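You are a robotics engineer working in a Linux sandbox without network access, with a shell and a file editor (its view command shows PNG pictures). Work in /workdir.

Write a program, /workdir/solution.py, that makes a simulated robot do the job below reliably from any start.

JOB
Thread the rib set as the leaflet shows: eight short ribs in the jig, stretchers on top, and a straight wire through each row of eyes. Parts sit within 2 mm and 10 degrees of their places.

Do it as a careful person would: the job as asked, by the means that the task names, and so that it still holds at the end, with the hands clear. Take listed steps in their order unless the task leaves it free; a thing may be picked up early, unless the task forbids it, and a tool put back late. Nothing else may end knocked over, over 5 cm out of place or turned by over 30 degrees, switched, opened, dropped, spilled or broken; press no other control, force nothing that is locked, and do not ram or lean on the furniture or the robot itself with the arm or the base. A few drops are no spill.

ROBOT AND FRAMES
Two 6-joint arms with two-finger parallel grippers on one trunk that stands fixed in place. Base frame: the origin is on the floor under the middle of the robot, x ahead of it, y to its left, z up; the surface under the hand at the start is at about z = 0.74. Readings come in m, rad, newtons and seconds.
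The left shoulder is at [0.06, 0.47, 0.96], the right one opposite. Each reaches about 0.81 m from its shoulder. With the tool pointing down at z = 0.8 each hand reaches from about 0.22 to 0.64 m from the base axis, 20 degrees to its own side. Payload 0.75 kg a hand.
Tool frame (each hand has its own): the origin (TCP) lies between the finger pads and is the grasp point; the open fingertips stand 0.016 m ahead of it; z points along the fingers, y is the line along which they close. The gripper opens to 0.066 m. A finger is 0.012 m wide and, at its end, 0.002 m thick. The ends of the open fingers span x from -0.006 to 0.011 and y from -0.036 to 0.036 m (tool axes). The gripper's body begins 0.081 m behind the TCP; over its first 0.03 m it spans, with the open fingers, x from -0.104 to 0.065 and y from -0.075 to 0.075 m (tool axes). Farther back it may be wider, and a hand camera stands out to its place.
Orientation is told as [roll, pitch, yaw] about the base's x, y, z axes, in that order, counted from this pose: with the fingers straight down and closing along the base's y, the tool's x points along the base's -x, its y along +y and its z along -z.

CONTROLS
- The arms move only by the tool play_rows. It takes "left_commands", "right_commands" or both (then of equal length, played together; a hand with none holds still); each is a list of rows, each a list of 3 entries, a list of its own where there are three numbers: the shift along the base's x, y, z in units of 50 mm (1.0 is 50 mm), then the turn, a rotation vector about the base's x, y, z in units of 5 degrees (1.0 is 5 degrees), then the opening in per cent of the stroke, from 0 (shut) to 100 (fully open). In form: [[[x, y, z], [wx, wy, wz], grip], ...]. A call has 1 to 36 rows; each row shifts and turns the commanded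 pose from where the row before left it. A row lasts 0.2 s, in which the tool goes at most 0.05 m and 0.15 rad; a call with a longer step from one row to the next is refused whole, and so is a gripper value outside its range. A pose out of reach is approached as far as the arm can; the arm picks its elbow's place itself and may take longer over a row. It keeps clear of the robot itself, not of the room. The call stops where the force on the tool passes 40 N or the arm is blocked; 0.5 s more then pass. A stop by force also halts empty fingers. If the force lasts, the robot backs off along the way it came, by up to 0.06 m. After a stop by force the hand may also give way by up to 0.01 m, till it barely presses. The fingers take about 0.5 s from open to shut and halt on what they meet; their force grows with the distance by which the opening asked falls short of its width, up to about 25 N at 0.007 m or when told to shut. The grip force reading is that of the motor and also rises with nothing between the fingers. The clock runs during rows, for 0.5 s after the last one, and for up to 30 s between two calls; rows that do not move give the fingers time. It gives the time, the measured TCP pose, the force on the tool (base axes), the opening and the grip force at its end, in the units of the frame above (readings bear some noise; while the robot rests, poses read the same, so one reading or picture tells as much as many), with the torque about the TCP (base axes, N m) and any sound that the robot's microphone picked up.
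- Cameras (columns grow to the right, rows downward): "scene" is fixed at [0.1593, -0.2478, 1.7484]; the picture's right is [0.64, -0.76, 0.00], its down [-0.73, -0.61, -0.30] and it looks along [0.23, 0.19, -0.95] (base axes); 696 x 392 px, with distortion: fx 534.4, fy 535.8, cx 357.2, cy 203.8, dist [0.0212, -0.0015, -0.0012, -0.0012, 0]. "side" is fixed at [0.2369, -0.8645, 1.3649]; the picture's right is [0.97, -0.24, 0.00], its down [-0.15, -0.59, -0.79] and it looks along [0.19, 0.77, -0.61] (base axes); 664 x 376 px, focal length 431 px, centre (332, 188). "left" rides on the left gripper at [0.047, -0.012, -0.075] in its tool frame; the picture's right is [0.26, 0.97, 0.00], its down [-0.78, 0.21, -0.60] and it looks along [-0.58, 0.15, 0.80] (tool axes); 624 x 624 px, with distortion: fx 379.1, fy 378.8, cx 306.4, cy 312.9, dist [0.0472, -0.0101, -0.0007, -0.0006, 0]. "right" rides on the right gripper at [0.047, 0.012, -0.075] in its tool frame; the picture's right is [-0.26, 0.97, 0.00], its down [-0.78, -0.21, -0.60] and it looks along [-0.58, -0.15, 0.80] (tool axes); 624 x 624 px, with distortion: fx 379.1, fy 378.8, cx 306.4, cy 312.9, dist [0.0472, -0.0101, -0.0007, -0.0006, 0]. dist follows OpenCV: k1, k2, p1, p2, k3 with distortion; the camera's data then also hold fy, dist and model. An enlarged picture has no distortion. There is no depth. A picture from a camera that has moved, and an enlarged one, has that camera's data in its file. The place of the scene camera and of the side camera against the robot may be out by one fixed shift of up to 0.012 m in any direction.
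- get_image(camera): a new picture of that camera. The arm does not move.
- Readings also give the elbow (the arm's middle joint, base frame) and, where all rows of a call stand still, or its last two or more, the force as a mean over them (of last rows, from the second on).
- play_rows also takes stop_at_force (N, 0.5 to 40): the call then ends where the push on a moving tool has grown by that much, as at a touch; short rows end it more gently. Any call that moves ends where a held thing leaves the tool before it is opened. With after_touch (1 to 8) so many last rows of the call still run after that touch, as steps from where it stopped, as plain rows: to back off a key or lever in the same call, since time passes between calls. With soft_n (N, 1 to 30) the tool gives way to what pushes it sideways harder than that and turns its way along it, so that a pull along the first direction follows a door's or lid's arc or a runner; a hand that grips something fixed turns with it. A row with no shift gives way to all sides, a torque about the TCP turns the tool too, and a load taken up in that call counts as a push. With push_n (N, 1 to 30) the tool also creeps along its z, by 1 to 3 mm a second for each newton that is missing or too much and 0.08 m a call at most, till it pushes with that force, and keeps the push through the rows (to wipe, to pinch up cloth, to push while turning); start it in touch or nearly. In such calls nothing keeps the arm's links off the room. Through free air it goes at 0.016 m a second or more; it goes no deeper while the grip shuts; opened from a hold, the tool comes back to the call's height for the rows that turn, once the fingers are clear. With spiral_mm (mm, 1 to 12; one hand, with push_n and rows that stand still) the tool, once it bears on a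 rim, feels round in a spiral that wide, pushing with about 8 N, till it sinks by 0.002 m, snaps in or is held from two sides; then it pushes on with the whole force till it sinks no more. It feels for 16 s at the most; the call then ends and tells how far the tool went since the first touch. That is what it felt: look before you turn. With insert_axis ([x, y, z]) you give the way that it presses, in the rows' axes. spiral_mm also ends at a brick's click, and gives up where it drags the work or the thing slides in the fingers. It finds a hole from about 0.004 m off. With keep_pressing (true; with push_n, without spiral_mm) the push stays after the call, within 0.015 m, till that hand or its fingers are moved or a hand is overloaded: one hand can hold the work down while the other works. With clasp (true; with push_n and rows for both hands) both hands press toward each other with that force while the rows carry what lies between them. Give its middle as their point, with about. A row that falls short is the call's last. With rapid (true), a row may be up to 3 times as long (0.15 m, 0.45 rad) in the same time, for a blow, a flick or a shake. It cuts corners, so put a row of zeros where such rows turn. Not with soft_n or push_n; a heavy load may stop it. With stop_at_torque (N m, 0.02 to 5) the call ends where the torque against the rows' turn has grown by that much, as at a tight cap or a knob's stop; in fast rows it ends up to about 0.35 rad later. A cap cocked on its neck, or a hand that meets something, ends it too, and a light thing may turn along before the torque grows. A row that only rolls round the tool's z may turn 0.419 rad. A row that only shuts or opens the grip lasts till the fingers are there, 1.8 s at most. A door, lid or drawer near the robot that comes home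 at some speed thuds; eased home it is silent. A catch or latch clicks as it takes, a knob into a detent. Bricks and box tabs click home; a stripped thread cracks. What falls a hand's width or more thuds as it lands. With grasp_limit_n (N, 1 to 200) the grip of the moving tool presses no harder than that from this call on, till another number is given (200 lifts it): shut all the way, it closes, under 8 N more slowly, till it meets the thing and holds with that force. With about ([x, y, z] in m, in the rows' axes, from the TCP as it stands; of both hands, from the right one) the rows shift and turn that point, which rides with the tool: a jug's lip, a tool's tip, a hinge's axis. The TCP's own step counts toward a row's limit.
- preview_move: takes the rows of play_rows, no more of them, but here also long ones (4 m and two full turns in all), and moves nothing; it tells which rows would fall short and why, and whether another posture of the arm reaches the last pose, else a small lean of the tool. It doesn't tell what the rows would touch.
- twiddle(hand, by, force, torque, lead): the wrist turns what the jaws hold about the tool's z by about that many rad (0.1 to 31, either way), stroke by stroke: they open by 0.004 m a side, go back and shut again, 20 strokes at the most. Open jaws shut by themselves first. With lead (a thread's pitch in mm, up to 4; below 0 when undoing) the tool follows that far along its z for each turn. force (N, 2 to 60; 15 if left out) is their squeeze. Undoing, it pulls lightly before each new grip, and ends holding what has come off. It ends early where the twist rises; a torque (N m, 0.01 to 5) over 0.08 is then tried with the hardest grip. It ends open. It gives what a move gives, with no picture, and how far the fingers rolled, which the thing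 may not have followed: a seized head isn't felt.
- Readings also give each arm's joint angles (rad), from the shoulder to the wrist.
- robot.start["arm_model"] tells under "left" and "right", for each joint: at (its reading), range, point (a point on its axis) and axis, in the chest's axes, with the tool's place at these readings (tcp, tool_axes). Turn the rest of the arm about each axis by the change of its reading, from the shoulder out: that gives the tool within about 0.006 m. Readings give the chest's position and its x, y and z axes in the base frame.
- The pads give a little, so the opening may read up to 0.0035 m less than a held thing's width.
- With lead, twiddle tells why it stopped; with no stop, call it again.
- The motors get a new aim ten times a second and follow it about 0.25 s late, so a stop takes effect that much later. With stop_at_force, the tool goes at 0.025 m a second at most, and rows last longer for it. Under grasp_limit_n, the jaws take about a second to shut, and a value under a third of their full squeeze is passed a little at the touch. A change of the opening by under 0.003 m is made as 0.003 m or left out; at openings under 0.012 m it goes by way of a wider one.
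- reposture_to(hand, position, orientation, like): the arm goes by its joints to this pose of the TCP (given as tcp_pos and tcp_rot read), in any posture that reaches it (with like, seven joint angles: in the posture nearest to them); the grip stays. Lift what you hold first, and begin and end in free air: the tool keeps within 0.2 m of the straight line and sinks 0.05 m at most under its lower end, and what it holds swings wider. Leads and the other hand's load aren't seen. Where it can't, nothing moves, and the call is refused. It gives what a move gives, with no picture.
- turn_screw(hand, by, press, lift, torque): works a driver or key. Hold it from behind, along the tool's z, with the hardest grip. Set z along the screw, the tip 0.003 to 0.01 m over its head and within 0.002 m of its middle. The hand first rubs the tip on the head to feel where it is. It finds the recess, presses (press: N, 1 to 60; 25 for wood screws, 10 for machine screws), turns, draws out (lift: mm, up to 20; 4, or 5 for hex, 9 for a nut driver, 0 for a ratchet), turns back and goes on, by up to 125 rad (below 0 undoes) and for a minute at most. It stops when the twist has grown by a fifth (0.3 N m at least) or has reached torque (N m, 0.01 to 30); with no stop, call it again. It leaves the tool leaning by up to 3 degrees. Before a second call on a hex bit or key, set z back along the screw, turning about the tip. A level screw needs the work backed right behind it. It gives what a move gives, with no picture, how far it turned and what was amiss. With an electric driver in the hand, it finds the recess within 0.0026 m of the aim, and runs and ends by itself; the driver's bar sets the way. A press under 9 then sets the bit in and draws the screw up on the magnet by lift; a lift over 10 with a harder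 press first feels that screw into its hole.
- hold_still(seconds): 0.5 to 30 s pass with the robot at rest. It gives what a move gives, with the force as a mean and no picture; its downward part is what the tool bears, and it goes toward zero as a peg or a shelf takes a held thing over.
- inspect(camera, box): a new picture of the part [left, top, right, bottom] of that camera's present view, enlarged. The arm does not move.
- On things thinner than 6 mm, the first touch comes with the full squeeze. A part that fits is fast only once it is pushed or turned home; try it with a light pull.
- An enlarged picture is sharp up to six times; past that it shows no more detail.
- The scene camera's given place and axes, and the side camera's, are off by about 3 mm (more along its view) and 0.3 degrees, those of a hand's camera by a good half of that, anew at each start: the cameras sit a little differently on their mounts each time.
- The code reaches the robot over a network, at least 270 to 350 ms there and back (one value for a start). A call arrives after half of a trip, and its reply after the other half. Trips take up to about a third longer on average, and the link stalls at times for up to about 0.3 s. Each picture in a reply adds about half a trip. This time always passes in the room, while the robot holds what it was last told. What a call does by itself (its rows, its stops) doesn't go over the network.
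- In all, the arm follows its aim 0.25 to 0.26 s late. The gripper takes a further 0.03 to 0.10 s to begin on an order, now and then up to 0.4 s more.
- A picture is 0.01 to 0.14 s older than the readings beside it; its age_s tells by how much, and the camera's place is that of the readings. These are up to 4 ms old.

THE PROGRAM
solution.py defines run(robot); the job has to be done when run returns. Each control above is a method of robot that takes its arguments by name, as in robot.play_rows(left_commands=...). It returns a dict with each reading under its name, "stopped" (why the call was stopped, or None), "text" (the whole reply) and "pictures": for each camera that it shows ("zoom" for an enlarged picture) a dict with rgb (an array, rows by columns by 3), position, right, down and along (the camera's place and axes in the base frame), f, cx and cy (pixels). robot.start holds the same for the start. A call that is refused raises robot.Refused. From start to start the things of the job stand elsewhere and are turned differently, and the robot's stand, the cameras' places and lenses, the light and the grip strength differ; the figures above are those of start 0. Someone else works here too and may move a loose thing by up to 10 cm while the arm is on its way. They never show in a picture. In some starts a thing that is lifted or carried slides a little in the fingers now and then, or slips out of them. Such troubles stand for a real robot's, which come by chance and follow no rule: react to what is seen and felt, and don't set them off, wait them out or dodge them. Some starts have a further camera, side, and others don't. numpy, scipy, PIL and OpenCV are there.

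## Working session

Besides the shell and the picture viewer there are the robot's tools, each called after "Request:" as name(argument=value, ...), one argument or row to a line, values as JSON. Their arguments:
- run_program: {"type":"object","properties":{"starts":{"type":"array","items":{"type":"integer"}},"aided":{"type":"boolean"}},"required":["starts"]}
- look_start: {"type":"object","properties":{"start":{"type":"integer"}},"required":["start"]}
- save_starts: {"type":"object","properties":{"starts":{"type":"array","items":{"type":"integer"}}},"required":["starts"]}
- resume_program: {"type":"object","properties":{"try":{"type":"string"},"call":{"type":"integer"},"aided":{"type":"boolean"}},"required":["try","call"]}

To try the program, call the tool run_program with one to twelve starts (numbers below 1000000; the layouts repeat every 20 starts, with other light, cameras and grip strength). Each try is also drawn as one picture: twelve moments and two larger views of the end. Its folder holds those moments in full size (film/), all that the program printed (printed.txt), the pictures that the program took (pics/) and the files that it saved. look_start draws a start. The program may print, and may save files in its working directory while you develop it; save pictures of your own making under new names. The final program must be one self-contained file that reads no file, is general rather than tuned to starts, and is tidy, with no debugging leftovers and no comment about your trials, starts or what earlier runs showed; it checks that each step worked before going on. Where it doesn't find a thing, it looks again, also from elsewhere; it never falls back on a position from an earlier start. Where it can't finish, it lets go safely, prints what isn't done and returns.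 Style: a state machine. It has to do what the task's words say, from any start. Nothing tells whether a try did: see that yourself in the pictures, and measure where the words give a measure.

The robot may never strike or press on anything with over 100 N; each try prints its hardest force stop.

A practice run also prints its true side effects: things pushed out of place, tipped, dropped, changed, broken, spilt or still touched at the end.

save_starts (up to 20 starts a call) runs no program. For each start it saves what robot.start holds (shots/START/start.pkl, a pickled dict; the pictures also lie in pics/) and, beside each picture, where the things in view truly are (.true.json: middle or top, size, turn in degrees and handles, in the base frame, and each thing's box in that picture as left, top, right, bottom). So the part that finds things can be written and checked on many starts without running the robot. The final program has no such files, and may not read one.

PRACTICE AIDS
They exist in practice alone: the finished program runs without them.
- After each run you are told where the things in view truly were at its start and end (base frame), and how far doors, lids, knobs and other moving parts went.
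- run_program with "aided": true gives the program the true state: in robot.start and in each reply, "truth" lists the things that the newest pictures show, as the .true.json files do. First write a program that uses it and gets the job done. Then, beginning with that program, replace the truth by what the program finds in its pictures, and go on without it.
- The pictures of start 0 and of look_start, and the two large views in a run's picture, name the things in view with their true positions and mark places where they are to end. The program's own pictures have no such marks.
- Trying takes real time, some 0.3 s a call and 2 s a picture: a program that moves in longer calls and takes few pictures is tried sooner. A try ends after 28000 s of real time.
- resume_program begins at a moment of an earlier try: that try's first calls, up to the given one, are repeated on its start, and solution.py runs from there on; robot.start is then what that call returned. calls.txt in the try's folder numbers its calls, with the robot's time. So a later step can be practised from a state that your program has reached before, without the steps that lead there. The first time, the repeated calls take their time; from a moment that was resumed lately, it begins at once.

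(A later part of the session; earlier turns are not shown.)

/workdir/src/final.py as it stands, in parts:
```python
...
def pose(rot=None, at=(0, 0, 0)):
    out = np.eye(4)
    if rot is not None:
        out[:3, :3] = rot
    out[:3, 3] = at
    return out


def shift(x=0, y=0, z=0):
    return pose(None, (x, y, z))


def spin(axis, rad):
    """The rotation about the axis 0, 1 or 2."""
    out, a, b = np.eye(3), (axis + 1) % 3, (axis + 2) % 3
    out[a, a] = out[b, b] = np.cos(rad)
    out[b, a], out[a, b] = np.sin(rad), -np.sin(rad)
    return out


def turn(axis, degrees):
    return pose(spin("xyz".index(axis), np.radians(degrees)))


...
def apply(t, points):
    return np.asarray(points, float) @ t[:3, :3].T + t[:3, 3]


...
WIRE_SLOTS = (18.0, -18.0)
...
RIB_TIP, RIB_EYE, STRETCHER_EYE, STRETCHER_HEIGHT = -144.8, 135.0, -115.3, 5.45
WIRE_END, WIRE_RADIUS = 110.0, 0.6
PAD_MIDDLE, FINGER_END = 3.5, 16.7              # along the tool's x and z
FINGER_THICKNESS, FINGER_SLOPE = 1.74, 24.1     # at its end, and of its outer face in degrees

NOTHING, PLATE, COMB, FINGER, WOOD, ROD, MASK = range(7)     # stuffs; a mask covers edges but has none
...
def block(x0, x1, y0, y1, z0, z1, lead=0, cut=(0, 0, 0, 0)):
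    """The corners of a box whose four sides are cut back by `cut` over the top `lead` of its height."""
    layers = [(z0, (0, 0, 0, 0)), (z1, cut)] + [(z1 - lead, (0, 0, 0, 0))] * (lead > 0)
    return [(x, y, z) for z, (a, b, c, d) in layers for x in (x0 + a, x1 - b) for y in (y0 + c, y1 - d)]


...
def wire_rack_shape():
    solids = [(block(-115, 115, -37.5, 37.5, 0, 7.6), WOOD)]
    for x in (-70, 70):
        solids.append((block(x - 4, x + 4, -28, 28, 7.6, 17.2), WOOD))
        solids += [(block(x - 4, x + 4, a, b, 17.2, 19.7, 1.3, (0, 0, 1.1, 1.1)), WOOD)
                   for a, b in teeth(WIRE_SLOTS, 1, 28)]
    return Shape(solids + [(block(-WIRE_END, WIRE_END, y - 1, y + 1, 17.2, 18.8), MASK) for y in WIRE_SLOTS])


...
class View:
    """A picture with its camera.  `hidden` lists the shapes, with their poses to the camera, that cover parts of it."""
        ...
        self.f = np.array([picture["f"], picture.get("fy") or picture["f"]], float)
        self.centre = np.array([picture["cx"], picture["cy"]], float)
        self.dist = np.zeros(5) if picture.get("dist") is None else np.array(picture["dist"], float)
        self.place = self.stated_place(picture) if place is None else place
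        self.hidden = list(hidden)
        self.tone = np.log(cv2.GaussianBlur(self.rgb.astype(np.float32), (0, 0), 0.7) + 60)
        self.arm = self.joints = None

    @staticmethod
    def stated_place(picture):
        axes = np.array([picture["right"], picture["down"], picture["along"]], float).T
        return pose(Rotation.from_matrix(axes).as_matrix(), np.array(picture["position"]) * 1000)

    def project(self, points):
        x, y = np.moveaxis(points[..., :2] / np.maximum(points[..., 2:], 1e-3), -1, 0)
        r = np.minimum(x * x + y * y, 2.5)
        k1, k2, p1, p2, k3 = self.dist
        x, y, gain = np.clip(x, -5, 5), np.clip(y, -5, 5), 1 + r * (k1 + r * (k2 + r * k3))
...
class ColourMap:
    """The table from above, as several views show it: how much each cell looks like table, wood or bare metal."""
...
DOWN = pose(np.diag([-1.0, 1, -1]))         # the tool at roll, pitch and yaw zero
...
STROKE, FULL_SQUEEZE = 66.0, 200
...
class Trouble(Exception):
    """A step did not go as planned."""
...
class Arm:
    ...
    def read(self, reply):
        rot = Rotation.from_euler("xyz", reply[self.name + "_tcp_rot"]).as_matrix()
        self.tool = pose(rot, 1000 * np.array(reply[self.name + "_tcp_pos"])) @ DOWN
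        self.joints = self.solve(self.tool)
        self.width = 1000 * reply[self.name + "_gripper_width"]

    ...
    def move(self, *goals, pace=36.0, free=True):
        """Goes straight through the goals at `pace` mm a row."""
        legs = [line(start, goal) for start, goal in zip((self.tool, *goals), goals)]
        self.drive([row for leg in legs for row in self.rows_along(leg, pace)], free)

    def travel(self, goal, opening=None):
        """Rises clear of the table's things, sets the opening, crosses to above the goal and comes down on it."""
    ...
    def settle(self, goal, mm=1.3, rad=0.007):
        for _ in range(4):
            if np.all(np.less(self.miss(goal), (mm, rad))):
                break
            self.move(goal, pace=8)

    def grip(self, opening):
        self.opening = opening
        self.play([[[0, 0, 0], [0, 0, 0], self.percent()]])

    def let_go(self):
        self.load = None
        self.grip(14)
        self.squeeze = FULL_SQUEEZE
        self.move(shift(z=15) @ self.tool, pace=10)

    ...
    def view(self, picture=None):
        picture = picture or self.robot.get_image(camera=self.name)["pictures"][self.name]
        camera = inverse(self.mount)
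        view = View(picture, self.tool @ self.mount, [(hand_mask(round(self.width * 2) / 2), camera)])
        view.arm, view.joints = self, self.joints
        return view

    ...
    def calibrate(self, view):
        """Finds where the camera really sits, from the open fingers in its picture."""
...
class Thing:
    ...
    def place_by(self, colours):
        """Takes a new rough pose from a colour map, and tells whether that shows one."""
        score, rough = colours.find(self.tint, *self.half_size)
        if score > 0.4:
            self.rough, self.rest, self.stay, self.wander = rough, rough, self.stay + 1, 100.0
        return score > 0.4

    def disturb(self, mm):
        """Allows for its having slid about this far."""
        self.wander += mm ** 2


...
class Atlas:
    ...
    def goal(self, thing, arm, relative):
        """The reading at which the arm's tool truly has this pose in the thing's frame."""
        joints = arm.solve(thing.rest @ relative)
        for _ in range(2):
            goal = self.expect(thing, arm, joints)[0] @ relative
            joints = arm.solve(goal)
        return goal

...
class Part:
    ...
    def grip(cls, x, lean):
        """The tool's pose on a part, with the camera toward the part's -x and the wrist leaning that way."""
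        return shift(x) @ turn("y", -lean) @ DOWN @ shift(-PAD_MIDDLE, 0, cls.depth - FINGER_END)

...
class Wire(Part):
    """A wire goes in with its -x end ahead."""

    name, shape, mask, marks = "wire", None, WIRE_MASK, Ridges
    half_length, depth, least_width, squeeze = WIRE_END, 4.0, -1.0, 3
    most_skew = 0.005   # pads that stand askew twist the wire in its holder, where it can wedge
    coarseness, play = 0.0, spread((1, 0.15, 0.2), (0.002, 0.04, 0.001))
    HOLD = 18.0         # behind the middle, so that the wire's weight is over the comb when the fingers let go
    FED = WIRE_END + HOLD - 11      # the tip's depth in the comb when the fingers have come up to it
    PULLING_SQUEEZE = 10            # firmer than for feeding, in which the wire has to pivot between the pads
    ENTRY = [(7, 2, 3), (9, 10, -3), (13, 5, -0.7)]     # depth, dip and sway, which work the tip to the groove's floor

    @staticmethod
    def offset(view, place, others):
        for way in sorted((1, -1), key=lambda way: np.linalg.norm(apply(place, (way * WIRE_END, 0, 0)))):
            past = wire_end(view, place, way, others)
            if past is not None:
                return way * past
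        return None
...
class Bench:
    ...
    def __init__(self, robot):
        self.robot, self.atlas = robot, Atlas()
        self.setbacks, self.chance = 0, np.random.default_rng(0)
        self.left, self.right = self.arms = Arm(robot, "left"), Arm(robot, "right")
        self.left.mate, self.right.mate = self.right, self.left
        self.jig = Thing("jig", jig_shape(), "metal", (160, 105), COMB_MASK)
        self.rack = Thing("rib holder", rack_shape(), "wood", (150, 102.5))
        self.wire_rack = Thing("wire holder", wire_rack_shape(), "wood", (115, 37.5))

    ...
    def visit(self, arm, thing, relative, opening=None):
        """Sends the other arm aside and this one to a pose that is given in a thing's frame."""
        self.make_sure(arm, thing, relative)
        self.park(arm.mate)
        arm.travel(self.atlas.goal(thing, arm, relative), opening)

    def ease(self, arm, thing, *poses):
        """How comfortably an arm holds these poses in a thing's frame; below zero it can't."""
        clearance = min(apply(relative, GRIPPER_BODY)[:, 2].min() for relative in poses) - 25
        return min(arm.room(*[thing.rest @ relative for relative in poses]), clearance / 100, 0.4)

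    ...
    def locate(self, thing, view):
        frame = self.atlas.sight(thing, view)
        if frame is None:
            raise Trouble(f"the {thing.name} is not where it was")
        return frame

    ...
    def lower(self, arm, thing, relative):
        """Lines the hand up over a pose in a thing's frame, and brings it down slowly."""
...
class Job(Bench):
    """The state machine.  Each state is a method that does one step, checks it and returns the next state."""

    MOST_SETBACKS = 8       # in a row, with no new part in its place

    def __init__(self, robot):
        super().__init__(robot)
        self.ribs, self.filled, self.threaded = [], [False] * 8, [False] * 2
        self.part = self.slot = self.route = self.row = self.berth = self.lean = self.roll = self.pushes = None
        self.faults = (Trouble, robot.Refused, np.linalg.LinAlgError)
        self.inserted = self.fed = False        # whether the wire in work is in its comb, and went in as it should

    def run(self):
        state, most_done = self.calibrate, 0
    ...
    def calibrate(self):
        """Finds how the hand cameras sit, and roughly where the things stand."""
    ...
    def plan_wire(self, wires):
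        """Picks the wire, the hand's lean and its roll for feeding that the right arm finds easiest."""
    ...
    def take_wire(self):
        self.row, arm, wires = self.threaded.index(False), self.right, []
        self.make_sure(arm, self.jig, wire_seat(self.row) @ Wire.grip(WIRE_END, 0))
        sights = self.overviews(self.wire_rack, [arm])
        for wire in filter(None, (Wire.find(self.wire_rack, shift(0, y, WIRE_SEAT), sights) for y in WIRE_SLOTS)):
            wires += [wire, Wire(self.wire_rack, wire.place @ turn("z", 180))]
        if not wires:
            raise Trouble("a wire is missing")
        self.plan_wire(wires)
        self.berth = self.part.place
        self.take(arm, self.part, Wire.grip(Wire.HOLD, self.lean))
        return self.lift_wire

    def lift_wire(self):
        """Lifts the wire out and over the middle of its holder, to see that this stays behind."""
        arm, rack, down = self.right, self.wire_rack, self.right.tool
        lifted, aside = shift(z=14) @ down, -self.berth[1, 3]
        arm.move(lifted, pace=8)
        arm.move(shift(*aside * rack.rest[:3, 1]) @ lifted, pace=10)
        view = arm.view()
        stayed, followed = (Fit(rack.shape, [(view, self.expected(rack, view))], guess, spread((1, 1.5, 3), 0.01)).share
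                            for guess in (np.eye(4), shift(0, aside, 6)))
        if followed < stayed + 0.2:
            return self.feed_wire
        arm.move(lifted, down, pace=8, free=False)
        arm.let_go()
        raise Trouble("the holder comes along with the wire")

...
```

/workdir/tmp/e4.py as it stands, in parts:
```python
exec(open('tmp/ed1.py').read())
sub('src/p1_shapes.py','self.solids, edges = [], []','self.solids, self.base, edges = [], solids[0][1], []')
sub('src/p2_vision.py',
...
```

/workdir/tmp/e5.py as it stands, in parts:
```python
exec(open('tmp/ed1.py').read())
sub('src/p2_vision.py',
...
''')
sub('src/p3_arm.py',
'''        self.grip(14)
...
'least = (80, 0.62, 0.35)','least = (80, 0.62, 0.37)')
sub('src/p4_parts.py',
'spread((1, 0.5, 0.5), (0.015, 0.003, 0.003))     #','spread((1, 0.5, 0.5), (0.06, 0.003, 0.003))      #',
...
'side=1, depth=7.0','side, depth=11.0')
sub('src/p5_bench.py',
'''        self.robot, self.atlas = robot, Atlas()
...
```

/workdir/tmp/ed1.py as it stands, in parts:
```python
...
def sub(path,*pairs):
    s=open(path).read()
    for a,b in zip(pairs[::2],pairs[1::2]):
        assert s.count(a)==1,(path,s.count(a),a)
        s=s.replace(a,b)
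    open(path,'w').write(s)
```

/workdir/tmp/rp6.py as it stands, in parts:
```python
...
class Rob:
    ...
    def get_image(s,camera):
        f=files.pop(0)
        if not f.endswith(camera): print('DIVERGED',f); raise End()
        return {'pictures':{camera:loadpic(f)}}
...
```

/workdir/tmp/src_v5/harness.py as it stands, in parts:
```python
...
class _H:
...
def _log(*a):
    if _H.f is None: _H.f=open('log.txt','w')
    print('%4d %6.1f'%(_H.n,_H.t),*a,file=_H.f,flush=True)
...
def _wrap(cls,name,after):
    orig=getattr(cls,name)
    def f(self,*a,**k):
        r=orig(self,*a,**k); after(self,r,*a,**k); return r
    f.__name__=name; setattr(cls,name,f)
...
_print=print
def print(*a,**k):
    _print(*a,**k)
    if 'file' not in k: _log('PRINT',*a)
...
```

```bash
cd /workdir && ls runs | tail -20; grep -n "STATE\|PRINT" runs/052_start6/log.txt | tail -40
```

```text
049_start641848
049_start652952
049_start663055
049_start674163
049_start685277
050_start700040
050_start711142
050_start722244
050_start744346
050_start755447
050_start766549
050_start777650
050_start788751
050_start799853
050_start810954
052_start2
052_start6
052_start630741
052_start766549
053_start5
2092: 534 1478.9 STATE take_wire slot 7 [('r', -65, 35)] real 2072
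2124: 544 1508.3 STATE lift_wire slot 7 [('r', -65, 35)] real 2102
2136: 550 1518.4 PRINT Setback: the holder comes along with the wire.
2137: 550 1518.4 STATE recover slot 7 [('r', -65, 35)] real 2119
2141: 552 1521.5 STATE survey slot 7 [('r', -65, 35)] real 2121
2235: 557 1539.3 STATE take_wire slot 7 [('r', -65, 35)] real 2144
2269: 568 1575.2 STATE lift_wire slot 7 [('r', -65, 35)] real 2182
2281: 574 1585.2 PRINT Setback: the holder comes along with the wire.
2282: 574 1585.2 STATE recover slot 7 [('r', -65, 35)] real 2196
2286: 576 1588.3 STATE survey slot 7 [('r', -65, 35)] real 2199
2379: 582 1610.7 STATE take_wire slot 7 [('r', -65, 35)] real 2221
2411: 592 1635.6 STATE lift_wire slot 7 [('r', -65, 35)] real 2249
2423: 598 1645.8 PRINT Setback: the holder comes along with the wire.
2424: 598 1645.8 STATE recover slot 7 [('r', -65, 35)] real 2264
2428: 600 1648.9 STATE survey slot 7 [('r', -65, 35)] real 2268
2520: 606 1672.5 STATE take_wire slot 7 [('r', -65, 35)] real 2294
2556: 618 1705.3 STATE lift_wire slot 7 [('r', -65, 35)] real 2330
2568: 624 1715.6 PRINT Setback: the holder comes along with the wire.
2569: 624 1715.6 STATE recover slot 7 [('r', -65, 35)] real 2347
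2573: 626 1718.7 STATE survey slot 7 [('r', -65, 35)] real 2350
2666: 632 1744.2 STATE take_wire slot 7 [('r', -65, 35)] real 2379
2698: 642 1767.9 STATE lift_wire slot 7 [('r', -65, 35)] real 2409
2702: 644 1771.5 PRINT Setback: the right arm has stopped: the wire has slipped out.
2703: 644 1771.5 STATE recover slot 7 [('r', -65, 35)] real 2415
2707: 646 1774.6 STATE survey slot 7 [('r', -65, 35)] real 2418
2800: 652 1798.1 STATE take_wire slot 7 [('r', -65, 35)] real 2446
2832: 662 1825.1 STATE lift_wire slot 7 [('r', -65, 35)] real 2477
2844: 668 1835.3 PRINT Setback: the holder comes along with the wire.
2845: 668 1835.3 STATE recover slot 7 [('r', -65, 35)] real 2497
2849: 670 1838.3 STATE survey slot 7 [('r', -65, 35)] real 2500
2942: 676 1862.7 STATE take_wire slot 7 [('r', -65, 35)] real 2529
2975: 687 1891.2 STATE lift_wire slot 7 [('r', -65, 35)] real 2561
2987: 693 1901.3 PRINT Setback: the holder comes along with the wire.
2988: 693 1901.3 STATE recover slot 7 [('r', -65, 35)] real 2578
2992: 695 1904.5 STATE survey slot 7 [('r', -65, 35)] real 2581
3084: 701 1928.2 STATE take_wire slot 7 [('r', -65, 35)] real 2608
3120: 713 1963.7 STATE lift_wire slot 7 [('r', -65, 35)] real 2646
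3128: 717 1970.2 PRINT Setback: the right arm has stopped: the wire has slipped out.
3129: 717 1970.2 STATE finish slot 7 [('r', -65, 35)] real 2658
3132: 718 1975.1 PRINT Not done: the wire through the stretcher eyes.
```

```bash
cd /workdir && grep -n "STATE take_wire\|STATE lift_wire\|PRINT" runs/052_start6/log.txt | head -20; L=$(grep -n "STATE take_wire" runs/052_start6/log.txt | sed -n 1p | cut -d: -f1); sed -n "$L,+50p" runs/052_start6/log.txt | cut -c1-190
```

```text
178:  21   76.3 PRINT Setback: forced for the test.
254:  46  152.2 PRINT Setback: forced for the test.
267:  51  177.1 PRINT Setback: forced for the test.
380:  93  294.4 PRINT Setback: forced for the test.
491: 134  400.5 PRINT Setback: forced for the test.
504: 139  423.2 PRINT Setback: forced for the test.
597: 173  505.0 PRINT Setback: the rib is not seated.
771: 193  567.6 PRINT Setback: forced for the test.
784: 198  589.9 PRINT Setback: forced for the test.
897: 241  700.7 PRINT Setback: forced for the test.
1025: 289  814.3 PRINT Setback: forced for the test.
1038: 294  836.5 PRINT Setback: forced for the test.
1145: 334  943.2 PRINT Setback: forced for the test.
1232: 364 1024.4 PRINT Setback: forced for the test.
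1245: 369 1046.5 PRINT Setback: forced for the test.
1393: 393 1117.0 STATE take_wire slot 7 [('r', -65, 35)] real 1626
1434: 406 1144.6 STATE lift_wire slot 7 [('r', -65, 35)] real 1654
1446: 412 1154.7 PRINT Setback: the holder comes along with the wire.
1544: 420 1182.1 STATE take_wire slot 7 [('r', -65, 35)] real 1696
1581: 431 1212.6 STATE lift_wire slot 7 [('r', -65, 35)] real 1727
 393 1117.0 STATE take_wire slot 7 [('r', -65, 35)] real 1626
 393 1117.0   doubt r jig 2.2
 394 1122.6   rows r 16 w 66.0 ff 0.0 F [3.3, 1.7, -1.7] 
 394 1122.6   travel r at [ 364. -365.  881.] miss [0.04 0.43 -0.27 |-0.9 -1.0 -2.7] q [ 0.68  0.13  2.18 -0.68  1.05 -0.35]
 395 1122.6   fit 11 n 242 share 0.82 weak 0.77 [7.31 1.68 0.13 |0.5 1.8 -28.8] sd [0.09 0.09 0.16 |2.4 2.2 1.2]
 395 1122.6   sight wire holder ok
 396 1130.9   rows r 33 w 66.0 ff 0.0 F [-5.8, 0.1, -0.1] 
 396 1130.9   travel r at [ 510. -383.  887.] miss [0.55 -0.18 -0.65 |7.1 -2.5 -0.9] q [-0.04  0.64  1.34  0.56  1.51  1.55]
 397 1130.9   fit 11 n 241 share 0.88 weak 0.84 [0.30 -0.56 0.93 |-3.2 0.5 -1.8] sd [0.08 0.09 0.15 |2.5 2.1 1.1]
 397 1130.9   sight wire holder ok
 397 1130.9   fit wire n 430 share 0.96 weak 0.94 [-0.00 0.04 0.03 |-0.0 2.2 -0.5] sd [1.00 0.03 0.05 |10.0 0.8 0.5]
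 397 1130.9   part wire [-110.     18.1    18.17  110.     17.98   17.69] roll -0.0
 397 1130.9   wire_end -1 -0.15000000000000002
 397 1130.9   wire_end -1 -0.15000000000000002
 397 1130.9   ALONG True [ 0.15 18.04 17.93]
 397 1130.9   fit wire n 430 share 0.97 weak 0.96 [0.00 0.07 -0.16 |-0.0 0.1 0.3] sd [1.00 0.03 0.05 |10.0 0.8 0.5]
 397 1130.9   part wire [-110.    -17.97   17.75  110.    -17.9    17.73] roll 0.0
 397 1130.9   wire_end -1 0.6
 397 1130.9   wire_end -1 0.09999999999999998
 397 1130.9   ALONG True [ -0.35 -17.93  17.74]
 397 1130.9   doubt r wire holder 2.1
 398 1133.8   rows r 7 w 66.0 ff 0.1 F [4.4, -0.4, -2.1] 
 398 1133.8   travel r at [ 459. -423.  823.] miss [1.06 0.91 -0.44 |1.1 -1.7 1.7] q [-0.07  0.4   1.92  0.5   0.87  1.25]
 399 1133.8   fit 11 n 173 share 0.92 weak 0.86 [0.06 0.33 1.34 |1.0 1.3 0.5] sd [0.08 0.05 0.17 |3.0 1.8 0.8]
 399 1133.8   sight wire holder ok
 399 1133.8   fit wire n 149 share 0.99 weak 0.99 [-0.00 -0.25 0.03 |0.0 0.0 0.3] sd [1.00 0.06 0.50 |60.0 3.0 0.7]
 399 1133.8   part wire [-109.85   17.82   18.2   110.15   17.77   17.71] roll 0.0
 400 1135.8   rows r 1 w 14.9 ff 0.0 F [4.0, -0.6, -2.0] 
 401 1138.7   rows r 10 w 14.9 ff 0.1 F [-3.4, -0.5, 0.9] 
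 401 1138.7   move r at [ 460. -405.  771.] miss [0.76 1.01 0.35 |-0.5 1.5 -4.9] q [-0.02  0.52  1.93  0.57  0.73  1.19]
 402 1138.7   fit 11 n 132 share 0.91 weak 0.78 [0.20 -0.67 -0.44 |0.0 0.0 -1.0] sd [0.12 0.04 0.11 |2.8 1.1 0.9]
 402 1138.7   sight wire holder ok
 402 1138.7   fit wire n 148 share 0.98 weak 0.98 [0.00 0.07 -0.01 |-0.0 0.1 0.5] sd [1.00 0.08 0.49 |60.0 3.0 0.6]
 402 1138.7   part wire [-109.85   17.83   18.2   110.15   17.88   17.69] roll 0.0
 403 1140.5   rows r 2 w 14.9 ff 0.0 F [4.5, 0.7, -3.2] 
 403 1140.5   move r at [ 459. -406.  772.] miss [0.79 1.20 -0.55 |-0.0 -1.4 2.1] q [-0.02  0.52  1.93  0.57  0.73  1.2 ]
 404 1141.7   rows r 2 w 14.9 ff 0.1 F [2.1, 0.5, -0.1] 
 404 1141.7   move r at [ 458. -406.  771.] miss [0.18 -0.09 0.16 |-3.2 3.6 -2.5] q [-0.02  0.52  1.94  0.58  0.73  1.18]
 405 1143.0   rows r 2 w 14.9 ff 0.1 F [-1.9, -0.8, -1.6] 
 405 1143.0   move r at [ 458. -406.  771.] miss [0.16 -0.29 0.15 |-2.9 3.6 -0.6] q [-0.02  0.52  1.94  0.58  0.73  1.18]
 406 1144.6   rows r 1 w 0.7 ff 6.4 F [-1.9, 1.1, -0.9] 
 406 1144.6 STATE lift_wire slot 7 [('r', -65, 35)] real 1654
 407 1146.6   rows r 5 w 0.5 ff 5.8 F [1.5, 0.7, -3.1] 
 407 1146.6   move r at [ 460. -407.  787.] miss [-0.15 1.07 -1.33 |-2.6 -4.0 -1.0] q [-0.02  0.48  1.93  0.54  0.76  1.23]
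 408 1148.4   rows r 5 w 0.5 ff 5.3 F [3.8, -0.3, -3.8] 
 408 1148.4   move r at [ 441. -406.  786.] miss [-0.40 0.17 -0.15 |2.4 -2.0 -1.0] q [-0.02  0.45  2.01  0.56  0.73  1.2 ]
 409 1148.4   fit 11 n 78 share 0.53 weak 0.00 [-0.00 -2.79 5.06 |-1.2 5.0 11.1] sd [1.00 1.01 2.22 |10.0 9.1 4.4]
 409 1148.4   fit 11 n 80 share 0.93 weak 0.81 [0.00 2.92 -5.34 |1.3 -4.7 14.6] sd [1.00 0.05 0.32 |9.9 4.0 1.8]
 410 1151.8   rows r 10 w 0.7 ff 5.9 F [-4.0, -0.6, 6.8] 
 410 1151.8   move r at [ 456. -405.  773.] miss [1.50 -2.17 -1.06 |4.1 5.0 -2.7] q [-0.02  0.51  1.94  0.57  0.73  1.19]
 411 1153.0   rows r 1 w 13.7 ff 0.0 F [-3.1, 0.6, 1.2] 
```

```bash
cd /workdir && cat runs/053_start5/printed.txt | head -30; tail -75 runs/053_start5/log.txt | cut -c1-170
```

```text
wire 18.0 [-1.48 -4.33 -0.69 -1.54 -0.05 -0.4 ]
wire -18.0 [-0.4   0.13 -0.2  -0.4  -0.47 -0.36]
D 24.867414770665654 roll -19.987356538294726 [0.4, 0.4, np.float64(0.26), np.float64(0.18), np.float64(0.24), np.float64(0.35)]
at (array([-4.31, -0.09]), np.float64(0.93))
2 w 26.0 ff 3.3 (array([-3.96,  0.24]), np.float64(0.93))
4 w 25.2 ff 3.6 (array([-3.  ,  0.22]), np.float64(0.92))
8 w 0.0 ff 27.4 (array([-1.93,  0.42]), np.float64(0.97))
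Traceback (most recent call last):
  File "solution.py", line 1736, in run
    try: _main(_Spy(robot))
         ~~~~~^^^^^^^^^^^^^
  File "solution.py", line 1773, in _main
    a.squeeze=F; a.grip(0); wd=a.width; ff=_H.calls[-1][2]['right_finger_force']; a.squeeze=200; a.grip(wide); o=_off(j,w); _print(F,'w %.1f ff %.1f'%(wd,ff),o)
                                                                                                                 ~~~~^^^^^
  File "solution.py", line 1759, in _off
    a,t=j.right,j.wire_rack; t.disturb(3); v=a.view(); f=j.locate(t,v)
                                                         ~~~~~~~~^^^^^
  File "solution.py", line 1178, in locate
    raise Trouble(f"the {thing.name} is not where it was")
<run_path>.Trouble: the wire holder is not where it was

calls 30 time 139.6 real 93
   7   91.2   fit 11 n 239 share 0.89 weak 0.78 [-3.09 -2.68 -1.77 |-25.9 -44.9 6.1] sd [0.09 0.09 0.16 |3.2 2.5 1.2]
   7   91.2   sight wire holder ok
   8   95.4   rows r 13 w 66.0 ff 0.0 F [4.1, 2.2, -0.1] 
   8   95.4   travel r at [ 360. -228.  893.] miss [0.31 0.63 0.30 |0.1 -2.5 -7.3] q [0.68 0.05 2.14 0.01 0.62 1.48]
   9   95.4   fit 11 n 211 share 0.81 weak 0.70 [-3.35 1.93 -0.38 |-0.7 -8.4 -0.3] sd [0.13 0.11 0.18 |2.8 3.0 1.5]
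   9   95.4   sight wire holder ok
   9   95.4   fit wire n 413 share 0.98 weak 0.96 [-0.01 -2.14 -0.54 |0.0 -2.1 30.6] sd [1.00 0.03 0.05 |10.0 0.9 0.5]
   9   95.4   part wire [-109.96   12.49   17.13  109.94   19.22   17.59] roll -0.0
   9   95.4   wire_end 1 -2.15
   9   95.4   wire_end -1 0.85
   9   95.4   ALONG True [-1.51 15.81 17.36]
   9   95.4   fit wire n 430 share 0.99 weak 0.96 [-0.00 -0.17 -0.28 |0.0 1.1 -4.3] sd [1.00 0.03 0.05 |10.0 0.8 0.5]
   9   95.4   part wire [-110.    -17.7    17.75  110.    -18.65   17.5 ] roll -0.0
   9   95.4   wire_end 1 -0.9
   9   95.4   wire_end -1 None
   9   95.4   wire_end 1 0.09999999999999998
   9   95.4   ALONG True [ -0.4  -18.17  17.62]
   9   95.4   doubt r wire holder 1.9
  10  100.0   rows r 15 w 66.0 ff 0.1 F [-3.6, -2.7, 1.3] 
  10  100.0   travel r at [ 461. -181.  806.] miss [-0.42 -1.56 4.14 |16.8 -7.0 -2.4] q [0.59 0.96 0.92 0.08 1.63 1.94]
  11  100.0   fit 11 n 311 share 0.81 weak 0.73 [-0.40 0.14 0.16 |-1.6 5.7 2.0] sd [0.06 0.06 0.10 |1.9 0.9 0.6]
  11  100.0   sight wire holder ok
  12  101.9   rows r 1 w 34.0 ff 0.0 F [-3.4, -1.2, 0.4] 
  13  103.7   rows r 5 w 34.0 ff 0.2 F [-0.1, -0.4, 1.9] 
  13  103.7   move r at [ 464. -180.  785.] miss [-0.27 -0.30 0.13 |-1.0 0.8 1.0] q [0.59 0.99 0.94 0.09 1.56 1.93]
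  14  106.0   rows r 7 w 34.0 ff 0.1 F [-5.1, -3.5, 1.5] 
  14  106.0   move r at [ 464. -179.  765.] miss [0.23 0.37 -0.24 |-1.3 -0.1 0.6] q [0.59 1.03 0.93 0.09 1.53 1.93]
  15  106.0   fit 11 n 340 share 0.74 weak 0.49 [-0.23 0.14 0.16 |0.9 -0.4 -0.0] sd [0.04 0.05 0.06 |1.3 0.6 0.5]
  15  106.0   sight wire holder ok
  15  106.0   fit wire n 205 share 0.93 weak 0.89 [-0.04 -0.01 0.00 |-0.0 -0.0 -0.4] sd [1.00 0.23 0.29 |60.0 2.0 1.6]
  15  106.0   part wire [-111.5    12.48   17.13  108.4    19.12   17.59] roll -0.0
  16  112.6   rows r 1 w 26.0 ff 3.3 F [-3.9, -2.8, 1.5] 
  17  114.6   rows r 1 w 34.0 ff 0.0 F [1.3, -0.5, -0.6] 
  18  114.6   fit 11 n 343 share 0.73 weak 0.53 [-0.05 1.90 -0.18 |0.8 -0.4 -11.2] sd [0.04 0.05 0.06 |1.2 0.5 0.4]
  18  114.6   sight wire holder ok
  18  114.6   fit wire n 198 share 0.93 weak 0.89 [-0.03 0.34 -0.02 |-0.0 -0.0 -0.2] sd [1.00 0.22 0.29 |60.0 2.0 1.5]
  18  114.6   part wire [-111.54   12.84   17.1   108.36   19.44   17.57] roll -0.0
  19  116.8   rows r 2 w 34.0 ff 0.1 F [-6.8, -4.1, 1.9] 
  19  116.8   move r at [ 466. -179.  765.] miss [0.06 -0.12 0.08 |-1.2 1.5 -2.7] q [0.59 1.03 0.92 0.09 1.54 1.93]
  20  122.8   rows r 1 w 25.2 ff 3.6 F [-4.9, -2.9, 2.8] 
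  21  124.4   rows r 1 w 34.2 ff 0.0 F [1.1, 0.5, 0.6] 
  22  124.4   fit 11 n 342 share 0.74 weak 0.53 [-0.23 1.19 0.06 |-0.4 0.1 -11.1] sd [0.04 0.05 0.06 |1.1 0.5 0.5]
  22  124.4   sight wire holder ok
  22  124.4   fit wire n 202 share 0.92 weak 0.88 [-0.04 0.47 -0.03 |-0.0 -0.1 -7.0] sd [1.00 0.22 0.29 |60.0 2.0 1.5]
  22  124.4   part wire [-111.62   14.08   17.06  108.32   19.14   17.55] roll -0.0
  23  126.4   rows r 2 w 34.2 ff 0.1 F [6.2, 4.8, -1.5] 
  23  126.4   move r at [ 470. -178.  766.] miss [0.29 0.62 -1.80 |-5.0 1.0 1.6] q [0.58 1.04 0.9  0.09 1.55 1.95]
  24  131.7   rows r 1 w 0.0 ff 27.4 F [1.8, 1.6, 0.9] 
  25  132.9   rows r 1 w 34.0 ff 0.0 F [-3.4, -2.6, -0.7] 
  26  132.9   fit 11 n 324 share 0.28 weak 0.03 [-1.73 -8.44 0.02 |0.7 -0.3 -16.5] sd [0.12 0.10 0.19 |2.1 1.4 0.9]
  26  132.9   fit 11 n 293 share 0.78 weak 0.65 [-1.18 15.35 -0.09 |0.1 -1.2 -33.4] sd [0.04 0.04 0.05 |1.2 0.5 0.4]
  26  132.9   sight wire holder ok
  26  132.9   fit wire n 199 share 0.97 weak 0.97 [0.02 0.63 -0.03 |-0.0 -0.0 -6.2] sd [1.00 0.14 0.30 |60.0 2.0 1.0]
  26  132.9   part wire [-111.62   15.4    17.03  108.34   19.09   17.53] roll -0.0
  27  135.9   rows r 6 w 33.2 ff 0.1 F [-8.6, -3.8, 7.1] 
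  27  135.9   move r at [ 484. -172.  771.] miss [3.02 -2.42 -5.82 |-2.6 0.0 -5.1] q [0.57 1.11 0.73 0.1  1.64 1.98]
  28  138.3   rows r 1 w 0.0 ff 21.5 F [-0.7, 0.0, 0.7] 
  29  139.6   rows r 1 w 33.2 ff 0.0 F [-1.7, 0.2, 8.9] 
  30  139.6   fit 11 n 325 share 0.31 weak 0.02 [-4.38 -0.24 -0.01 |1.8 -0.2 -24.0] sd [0.15 0.11 0.23 |3.0 1.9 0.9]
  30  139.6   fit 11 n 325 share 0.31 weak 0.02 [-4.37 -0.25 -0.02 |1.8 -0.2 -24.1] sd [0.15 0.11 0.23 |3.0 1.9 0.9]
  30  139.6   sight wire holder FAILED
  30  139.6 Traceback (most recent call last):
  File "solution.py", line 1736, in run
    try: _main(_Spy(robot))
         ~~~~~^^^^^^^^^^^^^
  File "solution.py", line 1773, in _main
    a.squeeze=F; a.grip(0); wd=a.width; ff=_H.calls[-1][2]['right_finger_force']; a.squeeze=200; a.grip(wide); o=_off(j,w); _print(F,'w %.1f ff %.1f'%(wd,ff),o)
                                                                                                                 ~~~~^^^^^
  File "solution.py", line 1759, in _off
    a,t=j.right,j.wire_rack; t.disturb(3); v=a.view(); f=j.locate(t,v)
                                                         ~~~~~~~~^^^^^
  File "solution.py", line 1178, in locate
    raise Trouble(f"the {thing.name} is not where it was")
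<run_path>.Trouble: the wire holder is not where it was
```

```bash
cd /workdir && cat tmp/ed1.py && python3 - <<'E'
exec(open('tmp/ed1.py').read())
sub('src/p1_shapes.py','WIRE_END, WIRE_RADIUS = 110.0, 0.6\n','WIRE_END, WIRE_RADIUS = 110.0, 0.6\nWIRE_RAIL, WIRE_RACK_EDGE = 70.0, 37.5          # x of the wire holder\'s rails, and y of its long edges\n')
sub('src/p1_shapes.py','''    solids = [(block(-115, 115, -37.5, 37.5, 0, 7.6), WOOD)]
    for x in (-70, 70):''','''    solids = [(block(-115, 115, -WIRE_RACK_EDGE, WIRE_RACK_EDGE, 0, 7.6), WOOD)]
    for x in (-WIRE_RAIL, WIRE_RAIL):''')
sub('src/p5_bench.py','"wood", (115, 37.5))','"wood", (115, WIRE_RACK_EDGE))')
sub('src/p4_parts.py','''    @staticmethod
    def pusher(''','''    def astray(self):
        """How far the wire lies beside its slot in the holder, at the rail under its +x half."""
        y = apply(self.place, (WIRE_RAIL, 0, 0))[1]
        return min((y - slot for slot in WIRE_SLOTS), key=abs)

    def clamps(self):
        """The poses with one finger on the wire near that rail and one on the holder's edge beyond the slot.

        With them come the openings at which the fingers touch, and at which they have the wire in its slot.
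        """
        x, y = np.sign(self.place[0, 0]) * (WIRE_RAIL - 15), apply(self.place, (WIRE_RAIL - 15, 0, 0))[1]
        on_wire, on_edge = np.array([(x, y, 11), (x, -np.sign(self.astray()) * WIRE_RACK_EDGE, 3)])
        across = on_wire - on_edge
        middle = shift(*on_edge + across / 2) @ pose(spin(0, np.arctan(across[2] / across[1])))
        poses = [middle @ turn("z", yaw) @ turn("y", lean) @ DOWN @ shift(-PAD_MIDDLE, 0, -FINGER_END)
                 for lean in (0, -12, 12) for yaw in (0, 180)]
        touching = (on_wire + (0, 0, 6.3) - on_edge) @ across / np.linalg.norm(across)
        return poses, touching, touching - 0.85 * abs(self.astray()) - 0.8

    @staticmethod
    def pusher(''')
sub('src/p6_job.py','''        self.ribs, self.filled, self.threaded = [], [False] * 8, [False] * 2
''','''        self.ribs, self.filled, self.threaded, self.clampings = [], [False] * 8, [False] * 2, 0
''')
sub('src/p6_job.py','''    MOST_SETBACKS = 8       # in a row, with no new part in its place
''','''    MOST_SETBACKS = 8       # in a row, with no new part in its place
    MOST_CLAMPINGS = 8      # of wedged wires
''')
sub('src/p6_job.py','''            raise Trouble("a wire is missing")
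        self.plan_wire(wires)
''','''            raise Trouble("a wire is missing")
        self.part = max(wires, key=lambda wire: abs(wire.astray()))
        if abs(self.part.astray()) > 1.2 and self.clampings < self.MOST_CLAMPINGS:
            return self.free_wire
        self.plan_wire(wires)
''')
sub('src/p6_job.py','''    def lift_wire(self):''','''    def free_wire(self):
        """Eases a wire that is wedged beside its slot back into it, with the holder braced by the other finger."""
        arm, rack, (poses, touching, home) = self.right, self.wire_rack, self.part.clamps()
        clamp, wide = max(poses, key=lambda clamp: self.ease(arm, rack, clamp)), min(touching + 7, STROKE)
        self.clampings += 1
        self.visit(arm, rack, shift(z=45) @ clamp, STROKE)
        self.locate(rack, arm.view())
        arm.grip(wide)
        self.lower(arm, rack, clamp)
        arm.settle(self.atlas.goal(rack, arm, clamp), 0.8)
        arm.squeeze = Wire.FREEING_SQUEEZE
        for _ in range(12):
            arm.grip(home)
            if arm.width < home + 0.5:
                break
        rack.disturb(3)
        arm.let_go(wide)
        return self.take_wire

    def lift_wire(self):''')
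sub('src/p4_parts.py','''    ENTRY = [''','''    FREEING_SQUEEZE = 5             # low enough for a fingertip to stay on the holder's edge
    ENTRY = [''')
sub('src/p3_arm.py','''    def let_go(self):
        self.load = None
        self.grip(14)''','''    def let_go(self, opening=14):
        self.load = None
        self.grip(opening)''')
E
cat > tmp/exp14.py <<'E'

_wrap(Wire,'astray',lambda w,r:_log('  ASTRAY %.2f'%r))
def _main(robot):
    j=Job(robot); a=j.right; a.grip(15); a.move(a.tool@shift(z=-40),pace=14); a.travel(shift(330,-280,1000)@DOWN,STROKE)
    pics={n:robot.get_image(camera=n)['pictures'][n] for n in ('scene','right')}; robot.start=dict(robot.start,pictures=pics)
    a.calibrate(a.view(pics['right'])); c=ColourMap([View(pics['scene']),a.view(pics['right'])]); j.wire_rack.place_by(c); j.jig.place_by(c)
    s=j.take_wire
    while s.__name__!='feed_wire' and j.setbacks<2:
        n=s.__name__
        if n=='free_wire': _print('astray %.2f'%j.part.astray(),'touch/home',np.round(j.part.clamps()[1:],1)); k=len(_H.calls)
        try: s=s()
        except j.faults as e: _print('trouble',e); j.setbacks+=1; j.right.load=None; a.grip(15); a.move(a.tool@shift(z=-40),pace=14); s=j.take_wire
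        if n=='free_wire': _print('  widths',[round(c[2]['right_gripper_width']*1e3,1) for c in _H.calls[k:] if c[0]=='play_rows' and len(c[1].get('right_commands',[]))==1])
        _print(n,'->',s.__name__)
E
./build.sh tmp/exp14.py && awk 'length>120' src/final.py; grep -h "part wire" runs/0{49,50}_*/log.txt | python3 -c "
import sys,re,numpy as np
o=[]
for l in sys.stdin:
    v=np.array([float(x) for x in re.findall(r'-?\d+\.?\d*',l.split('[')[1].split(']')[0])])
    if abs(abs(v[1])-18)<5 and abs(abs(v[0])-110)<8 and abs(v[2]-18)<3:
        s=18*np.sign(v[1]); o+= [v[1]+(v[4]-v[1])*t-s for t in (40/220,180/220)]
o=np.abs(o); print(len(o),np.percentile(o,[50,90,99,100]))"
```

```text
import re
def sub(path,*pairs):
    s=open(path).read()
    for a,b in zip(pairs[::2],pairs[1::2]):
        assert s.count(a)==1,(path,s.count(a),a)
        s=s.replace(a,b)
    open(path,'w').write(s)grep: runs/049_*/log.txt: No such file or directory
grep: runs/050_*/log.txt: No such file or directory
Traceback (most recent call last):
  File "<string>", line 8, in <module>
    o=np.abs(o); print(len(o),np.percentile(o,[50,90,99,100]))
                              ~~~~~~~~~~~~~^^^^^^^^^^^^^^^^^^
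IndexError: index -1 is out of bounds for axis 0 with size 0
```

```bash
cd /workdir && ls runs/*/log.txt | cut -d/ -f2 | cut -d_ -f1 | uniq -c | tail -12 | tr '\n' ' '; grep -h "part wire" runs/0{36,37,38,39,4?}_*/log.txt 2>/dev/null | python3 -c "
import sys,re,numpy as np
o=[]
for l in sys.stdin:
    v=np.array([float(x) for x in re.findall(r'-?\d+\.?\d*',l.split('[')[1].split(']')[0])])
    if abs(abs(v[1])-18)<5 and abs(abs(v[0])-110)<8 and abs(v[2]-18)<3:
        s=18*np.sign(v[1]); o+= [v[1]+(v[4]-v[1])*t-s for t in (40/220,180/220)]
o=np.abs(o); print(len(o),np.percentile(o,[50,90,99,100]))"
```

```text
      1 027      10 028       8 029       1 030       8 031       2 032       7 033       1 034       5 035       4 048       4 052       1 053 64 [0.14681818 0.38209091 0.56958182 0.59363636]
```

Request:
resume_program(
  try="031_start5",
  call=48,
)

```text
start 5: the program ran to its end; ended at 164 s after 47 calls; force stops 0; side effects: set lace0 is still touched; picture: runs/054_start5/film.png
truly, at the start (base frame, m): threading jig middle [0.46, 0.035, 0.756], turned -90.0 degrees; short black rib middle [0.455, 0.377, 0.764], turned -88.0 degrees; short black rib middle [0.456, 0.353, 0.764], turned -88.0 degrees; short black rib middle [0.463, 0.33, 0.764], turned 92.0 degrees; short black rib middle [0.457, 0.305, 0.764], turned -88.0 degrees; short black rib middle [0.458, 0.281, 0.764], turned -88.0 degrees; short black rib middle [0.465, 0.258, 0.764], turned 92.0 degrees; short black rib middle [0.459, 0.233, 0.764], turned -88.0 degrees; short black rib middle [0.46, 0.209, 0.764], turned -88.0 degrees; straight wire middle [0.466, -0.232, 0.759], turned -76.0 degrees; straight wire middle [0.431, -0.241, 0.759], turned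 -76.0 degrees; long rib holder middle [0.461, 0.293, 0.754], turned -88.0 degrees; wire holder middle [0.448, -0.236, 0.75], turned -76.0 degrees
truly, at the end (base frame, m): threading jig middle [0.46, 0.035, 0.756], turned -90.0 degrees; short black rib middle [0.455, 0.377, 0.764], turned -88.0 degrees; short black rib middle [0.456, 0.353, 0.764], turned -88.0 degrees; short black rib middle [0.463, 0.33, 0.764], turned 92.0 degrees; short black rib middle [0.457, 0.305, 0.764], turned -88.0 degrees; short black rib middle [0.458, 0.281, 0.764], turned -88.0 degrees; short black rib middle [0.465, 0.258, 0.764], turned 92.0 degrees; short black rib middle [0.459, 0.233, 0.764], turned -88.0 degrees; short black rib middle [0.46, 0.209, 0.764], turned -88.0 degrees; straight wire middle [0.443, -0.237, 0.773], turned -79.0 degrees; straight wire middle [0.425, -0.241, 0.759], turned -79.0 degrees; wire holder middle [0.443, -0.237, 0.75], turned -79.0 degrees; long rib holder middle [0.461, 0.293, 0.754], turned -88.0 degrees; white tray middle [0.795, -0.415, 0.755], turned -90.0 degrees; rib set leaflet middle [0.752, 0.038, 0.873], turned -87.0 degrees
take_wire -> free_wire
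astray -4.37 touch/home [26.8 22.3]
  widths [34.0, 26.0, 25.8, 25.6, 25.6, 25.4, 25.2, 25.2, 24.4, 24.4, 24.0, 24.0, 24.0, 34.0]
free_wire -> take_wire
take_wire -> lift_wire
lift_wire -> feed_wire
calls 47 time 163.2 real 104
```

```bash
cd /workdir && L=$(grep -n "STATE free_wire" runs/054_start5/log.txt | head -1 | cut -d: -f1); sed -n "$L,+52p" runs/054_start5/log.txt | cut -c1-150
```

```text
  11  106.3 STATE free_wire slot None [] real 33
  11  106.3   ASTRAY -4.37
  11  106.3   ASTRAY -4.37
  11  106.3   doubt r wire holder 1.7
  12  110.2   rows r 11 w 66.0 ff 0.0 F [0.3, -0.9, 1.5] 
  12  110.2   travel r at [ 464. -183.  807.] miss [-0.90 0.12 0.80 |2.4 4.3 0.8] q [0.59 0.93 0.97 0.08 1.57 1.94]
  13  110.2   fit 11 n 311 share 0.84 weak 0.77 [-0.89 0.86 0.94 |0.6 4.4 -0.2] sd [0.05 0.06 0.10 |1.9 0.9 0.5]
  13  110.2   sight wire holder ok
  14  112.0   rows r 1 w 34.0 ff 0.0 F [-3.5, -1.7, 0.9] 
  15  114.4   rows r 7 w 34.0 ff 0.2 F [-5.3, -4.4, 1.4] 
  15  114.4   move r at [ 464. -180.  777.] miss [0.46 0.17 -0.08 |6.4 -1.4 -0.7] q [0.59 0.99 0.96 0.08 1.53 1.93]
  16  116.8   rows r 8 w 34.0 ff 0.0 F [1.4, 1.4, 1.1] 
  16  116.8   move r at [ 463. -181.  764.] miss [0.08 -0.87 0.62 |0.3 1.3 -0.8] q [0.59 1.   0.98 0.08 1.49 1.93]
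  17  118.2   rows r 2 w 34.0 ff 0.0 F [-5.0, -3.6, 2.3] 
  17  118.2   move r at [ 464. -181.  765.] miss [-0.25 -0.32 -0.41 |2.2 -4.1 -1.1] q [0.59 1.01 0.97 0.08 1.5  1.93]
  18  121.3   rows r 1 w 26.0 ff 5.7 F [2.1, 1.5, 2.5] 
  19  122.4   rows r 1 w 25.8 ff 5.5 F [1.4, 1.1, 1.7] 
  20  123.5   rows r 1 w 25.6 ff 4.3 F [2.8, 1.0, 1.1] 
  21  124.6   rows r 1 w 25.6 ff 4.3 F [1.8, 1.7, 2.2] 
  22  125.7   rows r 1 w 25.4 ff 3.7 F [2.2, 0.9, 1.7] 
  23  126.8   rows r 1 w 25.2 ff 3.1 F [2.0, 1.0, 1.3] 
  24  127.9   rows r 1 w 25.2 ff 3.1 F [1.2, 1.5, 2.8] 
  25  129.6   rows r 1 w 24.4 ff 7.0 F [-5.3, -4.3, 1.0] 
  26  130.7   rows r 1 w 24.4 ff 5.3 F [-3.6, -2.8, 1.1] 
  27  131.8   rows r 1 w 24.0 ff 5.3 F [-4.7, -2.7, 1.9] 
  28  132.8   rows r 1 w 24.0 ff 4.7 F [-4.0, -2.9, 1.9] 
  29  133.9   rows r 1 w 24.0 ff 5.1 F [-4.1, -3.3, 2.8] 
  30  135.4   rows r 1 w 34.0 ff 0.1 F [1.2, 0.8, 0.8] 
  31  137.1   rows r 4 w 34.0 ff 0.1 F [4.0, 2.1, -2.9] 
  31  137.1   move r at [ 465. -181.  780.] miss [-0.14 0.20 -0.91 |-2.0 0.6 -1.3] q [0.59 0.98 0.97 0.08 1.52 1.93]
  31  137.1 STATE take_wire slot None [] real 73
  31  137.1   doubt r jig 3.5
  32  140.4   rows r 12 w 66.0 ff 0.0 F [-0.2, 1.7, -1.4] 
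  32  140.4   travel r at [ 514. -227.  888.] miss [-0.95 -0.31 -0.65 |-3.9 -1.6 3.4] q [0.3  0.86 0.9  0.51 1.69 1.74]
  33  140.4   fit 11 n 241 share 0.89 weak 0.77 [0.58 -0.26 -0.11 |-0.5 -0.6 -2.7] sd [0.09 0.08 0.15 |2.3 1.9 1.0]
  33  140.4   sight wire holder ok
  34  144.8   rows r 13 w 66.0 ff 0.1 F [2.8, 2.2, -1.0] 
  34  144.8   travel r at [ 362. -226.  894.] miss [0.43 0.74 -0.55 |-6.2 -0.4 -5.9] q [0.68 0.06 2.13 0.01 0.62 1.49]
  35  144.8   fit 11 n 214 share 0.77 weak 0.65 [-1.07 0.10 0.18 |2.7 -4.8 1.7] sd [0.11 0.10 0.19 |2.7 2.7 1.3]
  35  144.8   sight wire holder ok
  35  144.8   fit wire n 430 share 0.97 weak 0.95 [-0.00 -0.24 -0.17 |0.0 2.1 -0.8] sd [1.00 0.03 0.05 |10.0 0.8 0.5]
  35  144.8   part wire [-110.     17.85   17.96  110.     17.67   17.5 ] roll -0.0
  35  144.8   wire_end -1 1.1
  35  144.8   wire_end -1 0.35
  35  144.8   ALONG True [-0.73 17.76 17.73]
  35  144.8   fit wire n 430 share 0.98 weak 0.95 [-0.00 -0.08 -0.27 |0.0 1.3 -2.3] sd [1.00 0.03 0.05 |10.0 0.8 0.5]
  35  144.8   part wire [-110.    -17.83   17.78  110.    -18.32   17.49] roll -0.0
  35  144.8   wire_end -1 -0.65
  35  144.8   wire_end -1 -0.15000000000000002
  35  144.8   ALONG True [  0.4  -18.08  17.63]
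  35  144.8   ASTRAY -0.30
  35  144.8   ASTRAY -0.18
  35  144.8   ASTRAY -0.23
```

Request:
resume_program(
  try="024_start13",
  call=17,
)

```text
start 13: the program ran to its end; ended at 126 s after 44 calls; force stops 0; side effects: set lace0 is still touched; picture: runs/055_start13/film.png
truly, at the start (base frame, m): threading jig middle [0.41, -0.015, 0.756], turned -90.0 degrees; short black rib middle [0.408, 0.325, 0.764], turned -86.0 degrees; short black rib middle [0.409, 0.301, 0.764], turned -86.0 degrees; short black rib middle [0.417, 0.277, 0.764], turned 94.0 degrees; short black rib middle [0.412, 0.253, 0.764], turned -86.0 degrees; short black rib middle [0.414, 0.229, 0.764], turned -86.0 degrees; short black rib middle [0.422, 0.205, 0.764], turned 94.0 degrees; short black rib middle [0.417, 0.181, 0.764], turned -86.0 degrees; short black rib middle [0.418, 0.157, 0.764], turned -86.0 degrees; straight wire middle [0.426, -0.289, 0.759], turned -80.0 degrees; straight wire middle [0.391, -0.295, 0.759], turned -80.0 degrees; long rib holder middle [0.416, 0.241, 0.754], turned -86.0 degrees; wire holder middle [0.409, -0.292, 0.75], turned -80.0 degrees; rib set leaflet middle [0.731, -0.082, 0.873], turned -96.0 degrees
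truly, at the end (base frame, m): threading jig middle [0.41, -0.015, 0.756], turned -90.0 degrees; short black rib middle [0.408, 0.325, 0.764], turned -86.0 degrees; short black rib middle [0.409, 0.301, 0.764], turned -86.0 degrees; short black rib middle [0.417, 0.277, 0.764], turned 94.0 degrees; short black rib middle [0.412, 0.253, 0.764], turned -86.0 degrees; short black rib middle [0.414, 0.229, 0.764], turned -86.0 degrees; short black rib middle [0.422, 0.205, 0.764], turned 94.0 degrees; short black rib middle [0.417, 0.181, 0.764], turned -86.0 degrees; short black rib middle [0.418, 0.157, 0.764], turned -86.0 degrees; straight wire middle [0.41, -0.29, 0.774], turned -82.0 degrees; straight wire middle [0.392, -0.293, 0.759], turned -82.0 degrees; wire holder middle [0.409, -0.29, 0.75], turned -82.0 degrees; long rib holder middle [0.416, 0.241, 0.754], turned -86.0 degrees; white tray middle [0.745, -0.465, 0.755], turned -90.0 degrees; rib set leaflet middle [0.731, -0.082, 0.873], turned -96.0 degrees
take_wire -> free_wire
astray 2.67 touch/home [59.3 56.2]
  widths [65.8, 58.9, 58.9, 58.6, 58.6, 58.3, 58.0, 58.0, 58.0, 58.0, 58.0, 58.0, 58.0, 66.1]
free_wire -> take_wire
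take_wire -> lift_wire
lift_wire -> feed_wire
calls 44 time 125.8 real 88
```

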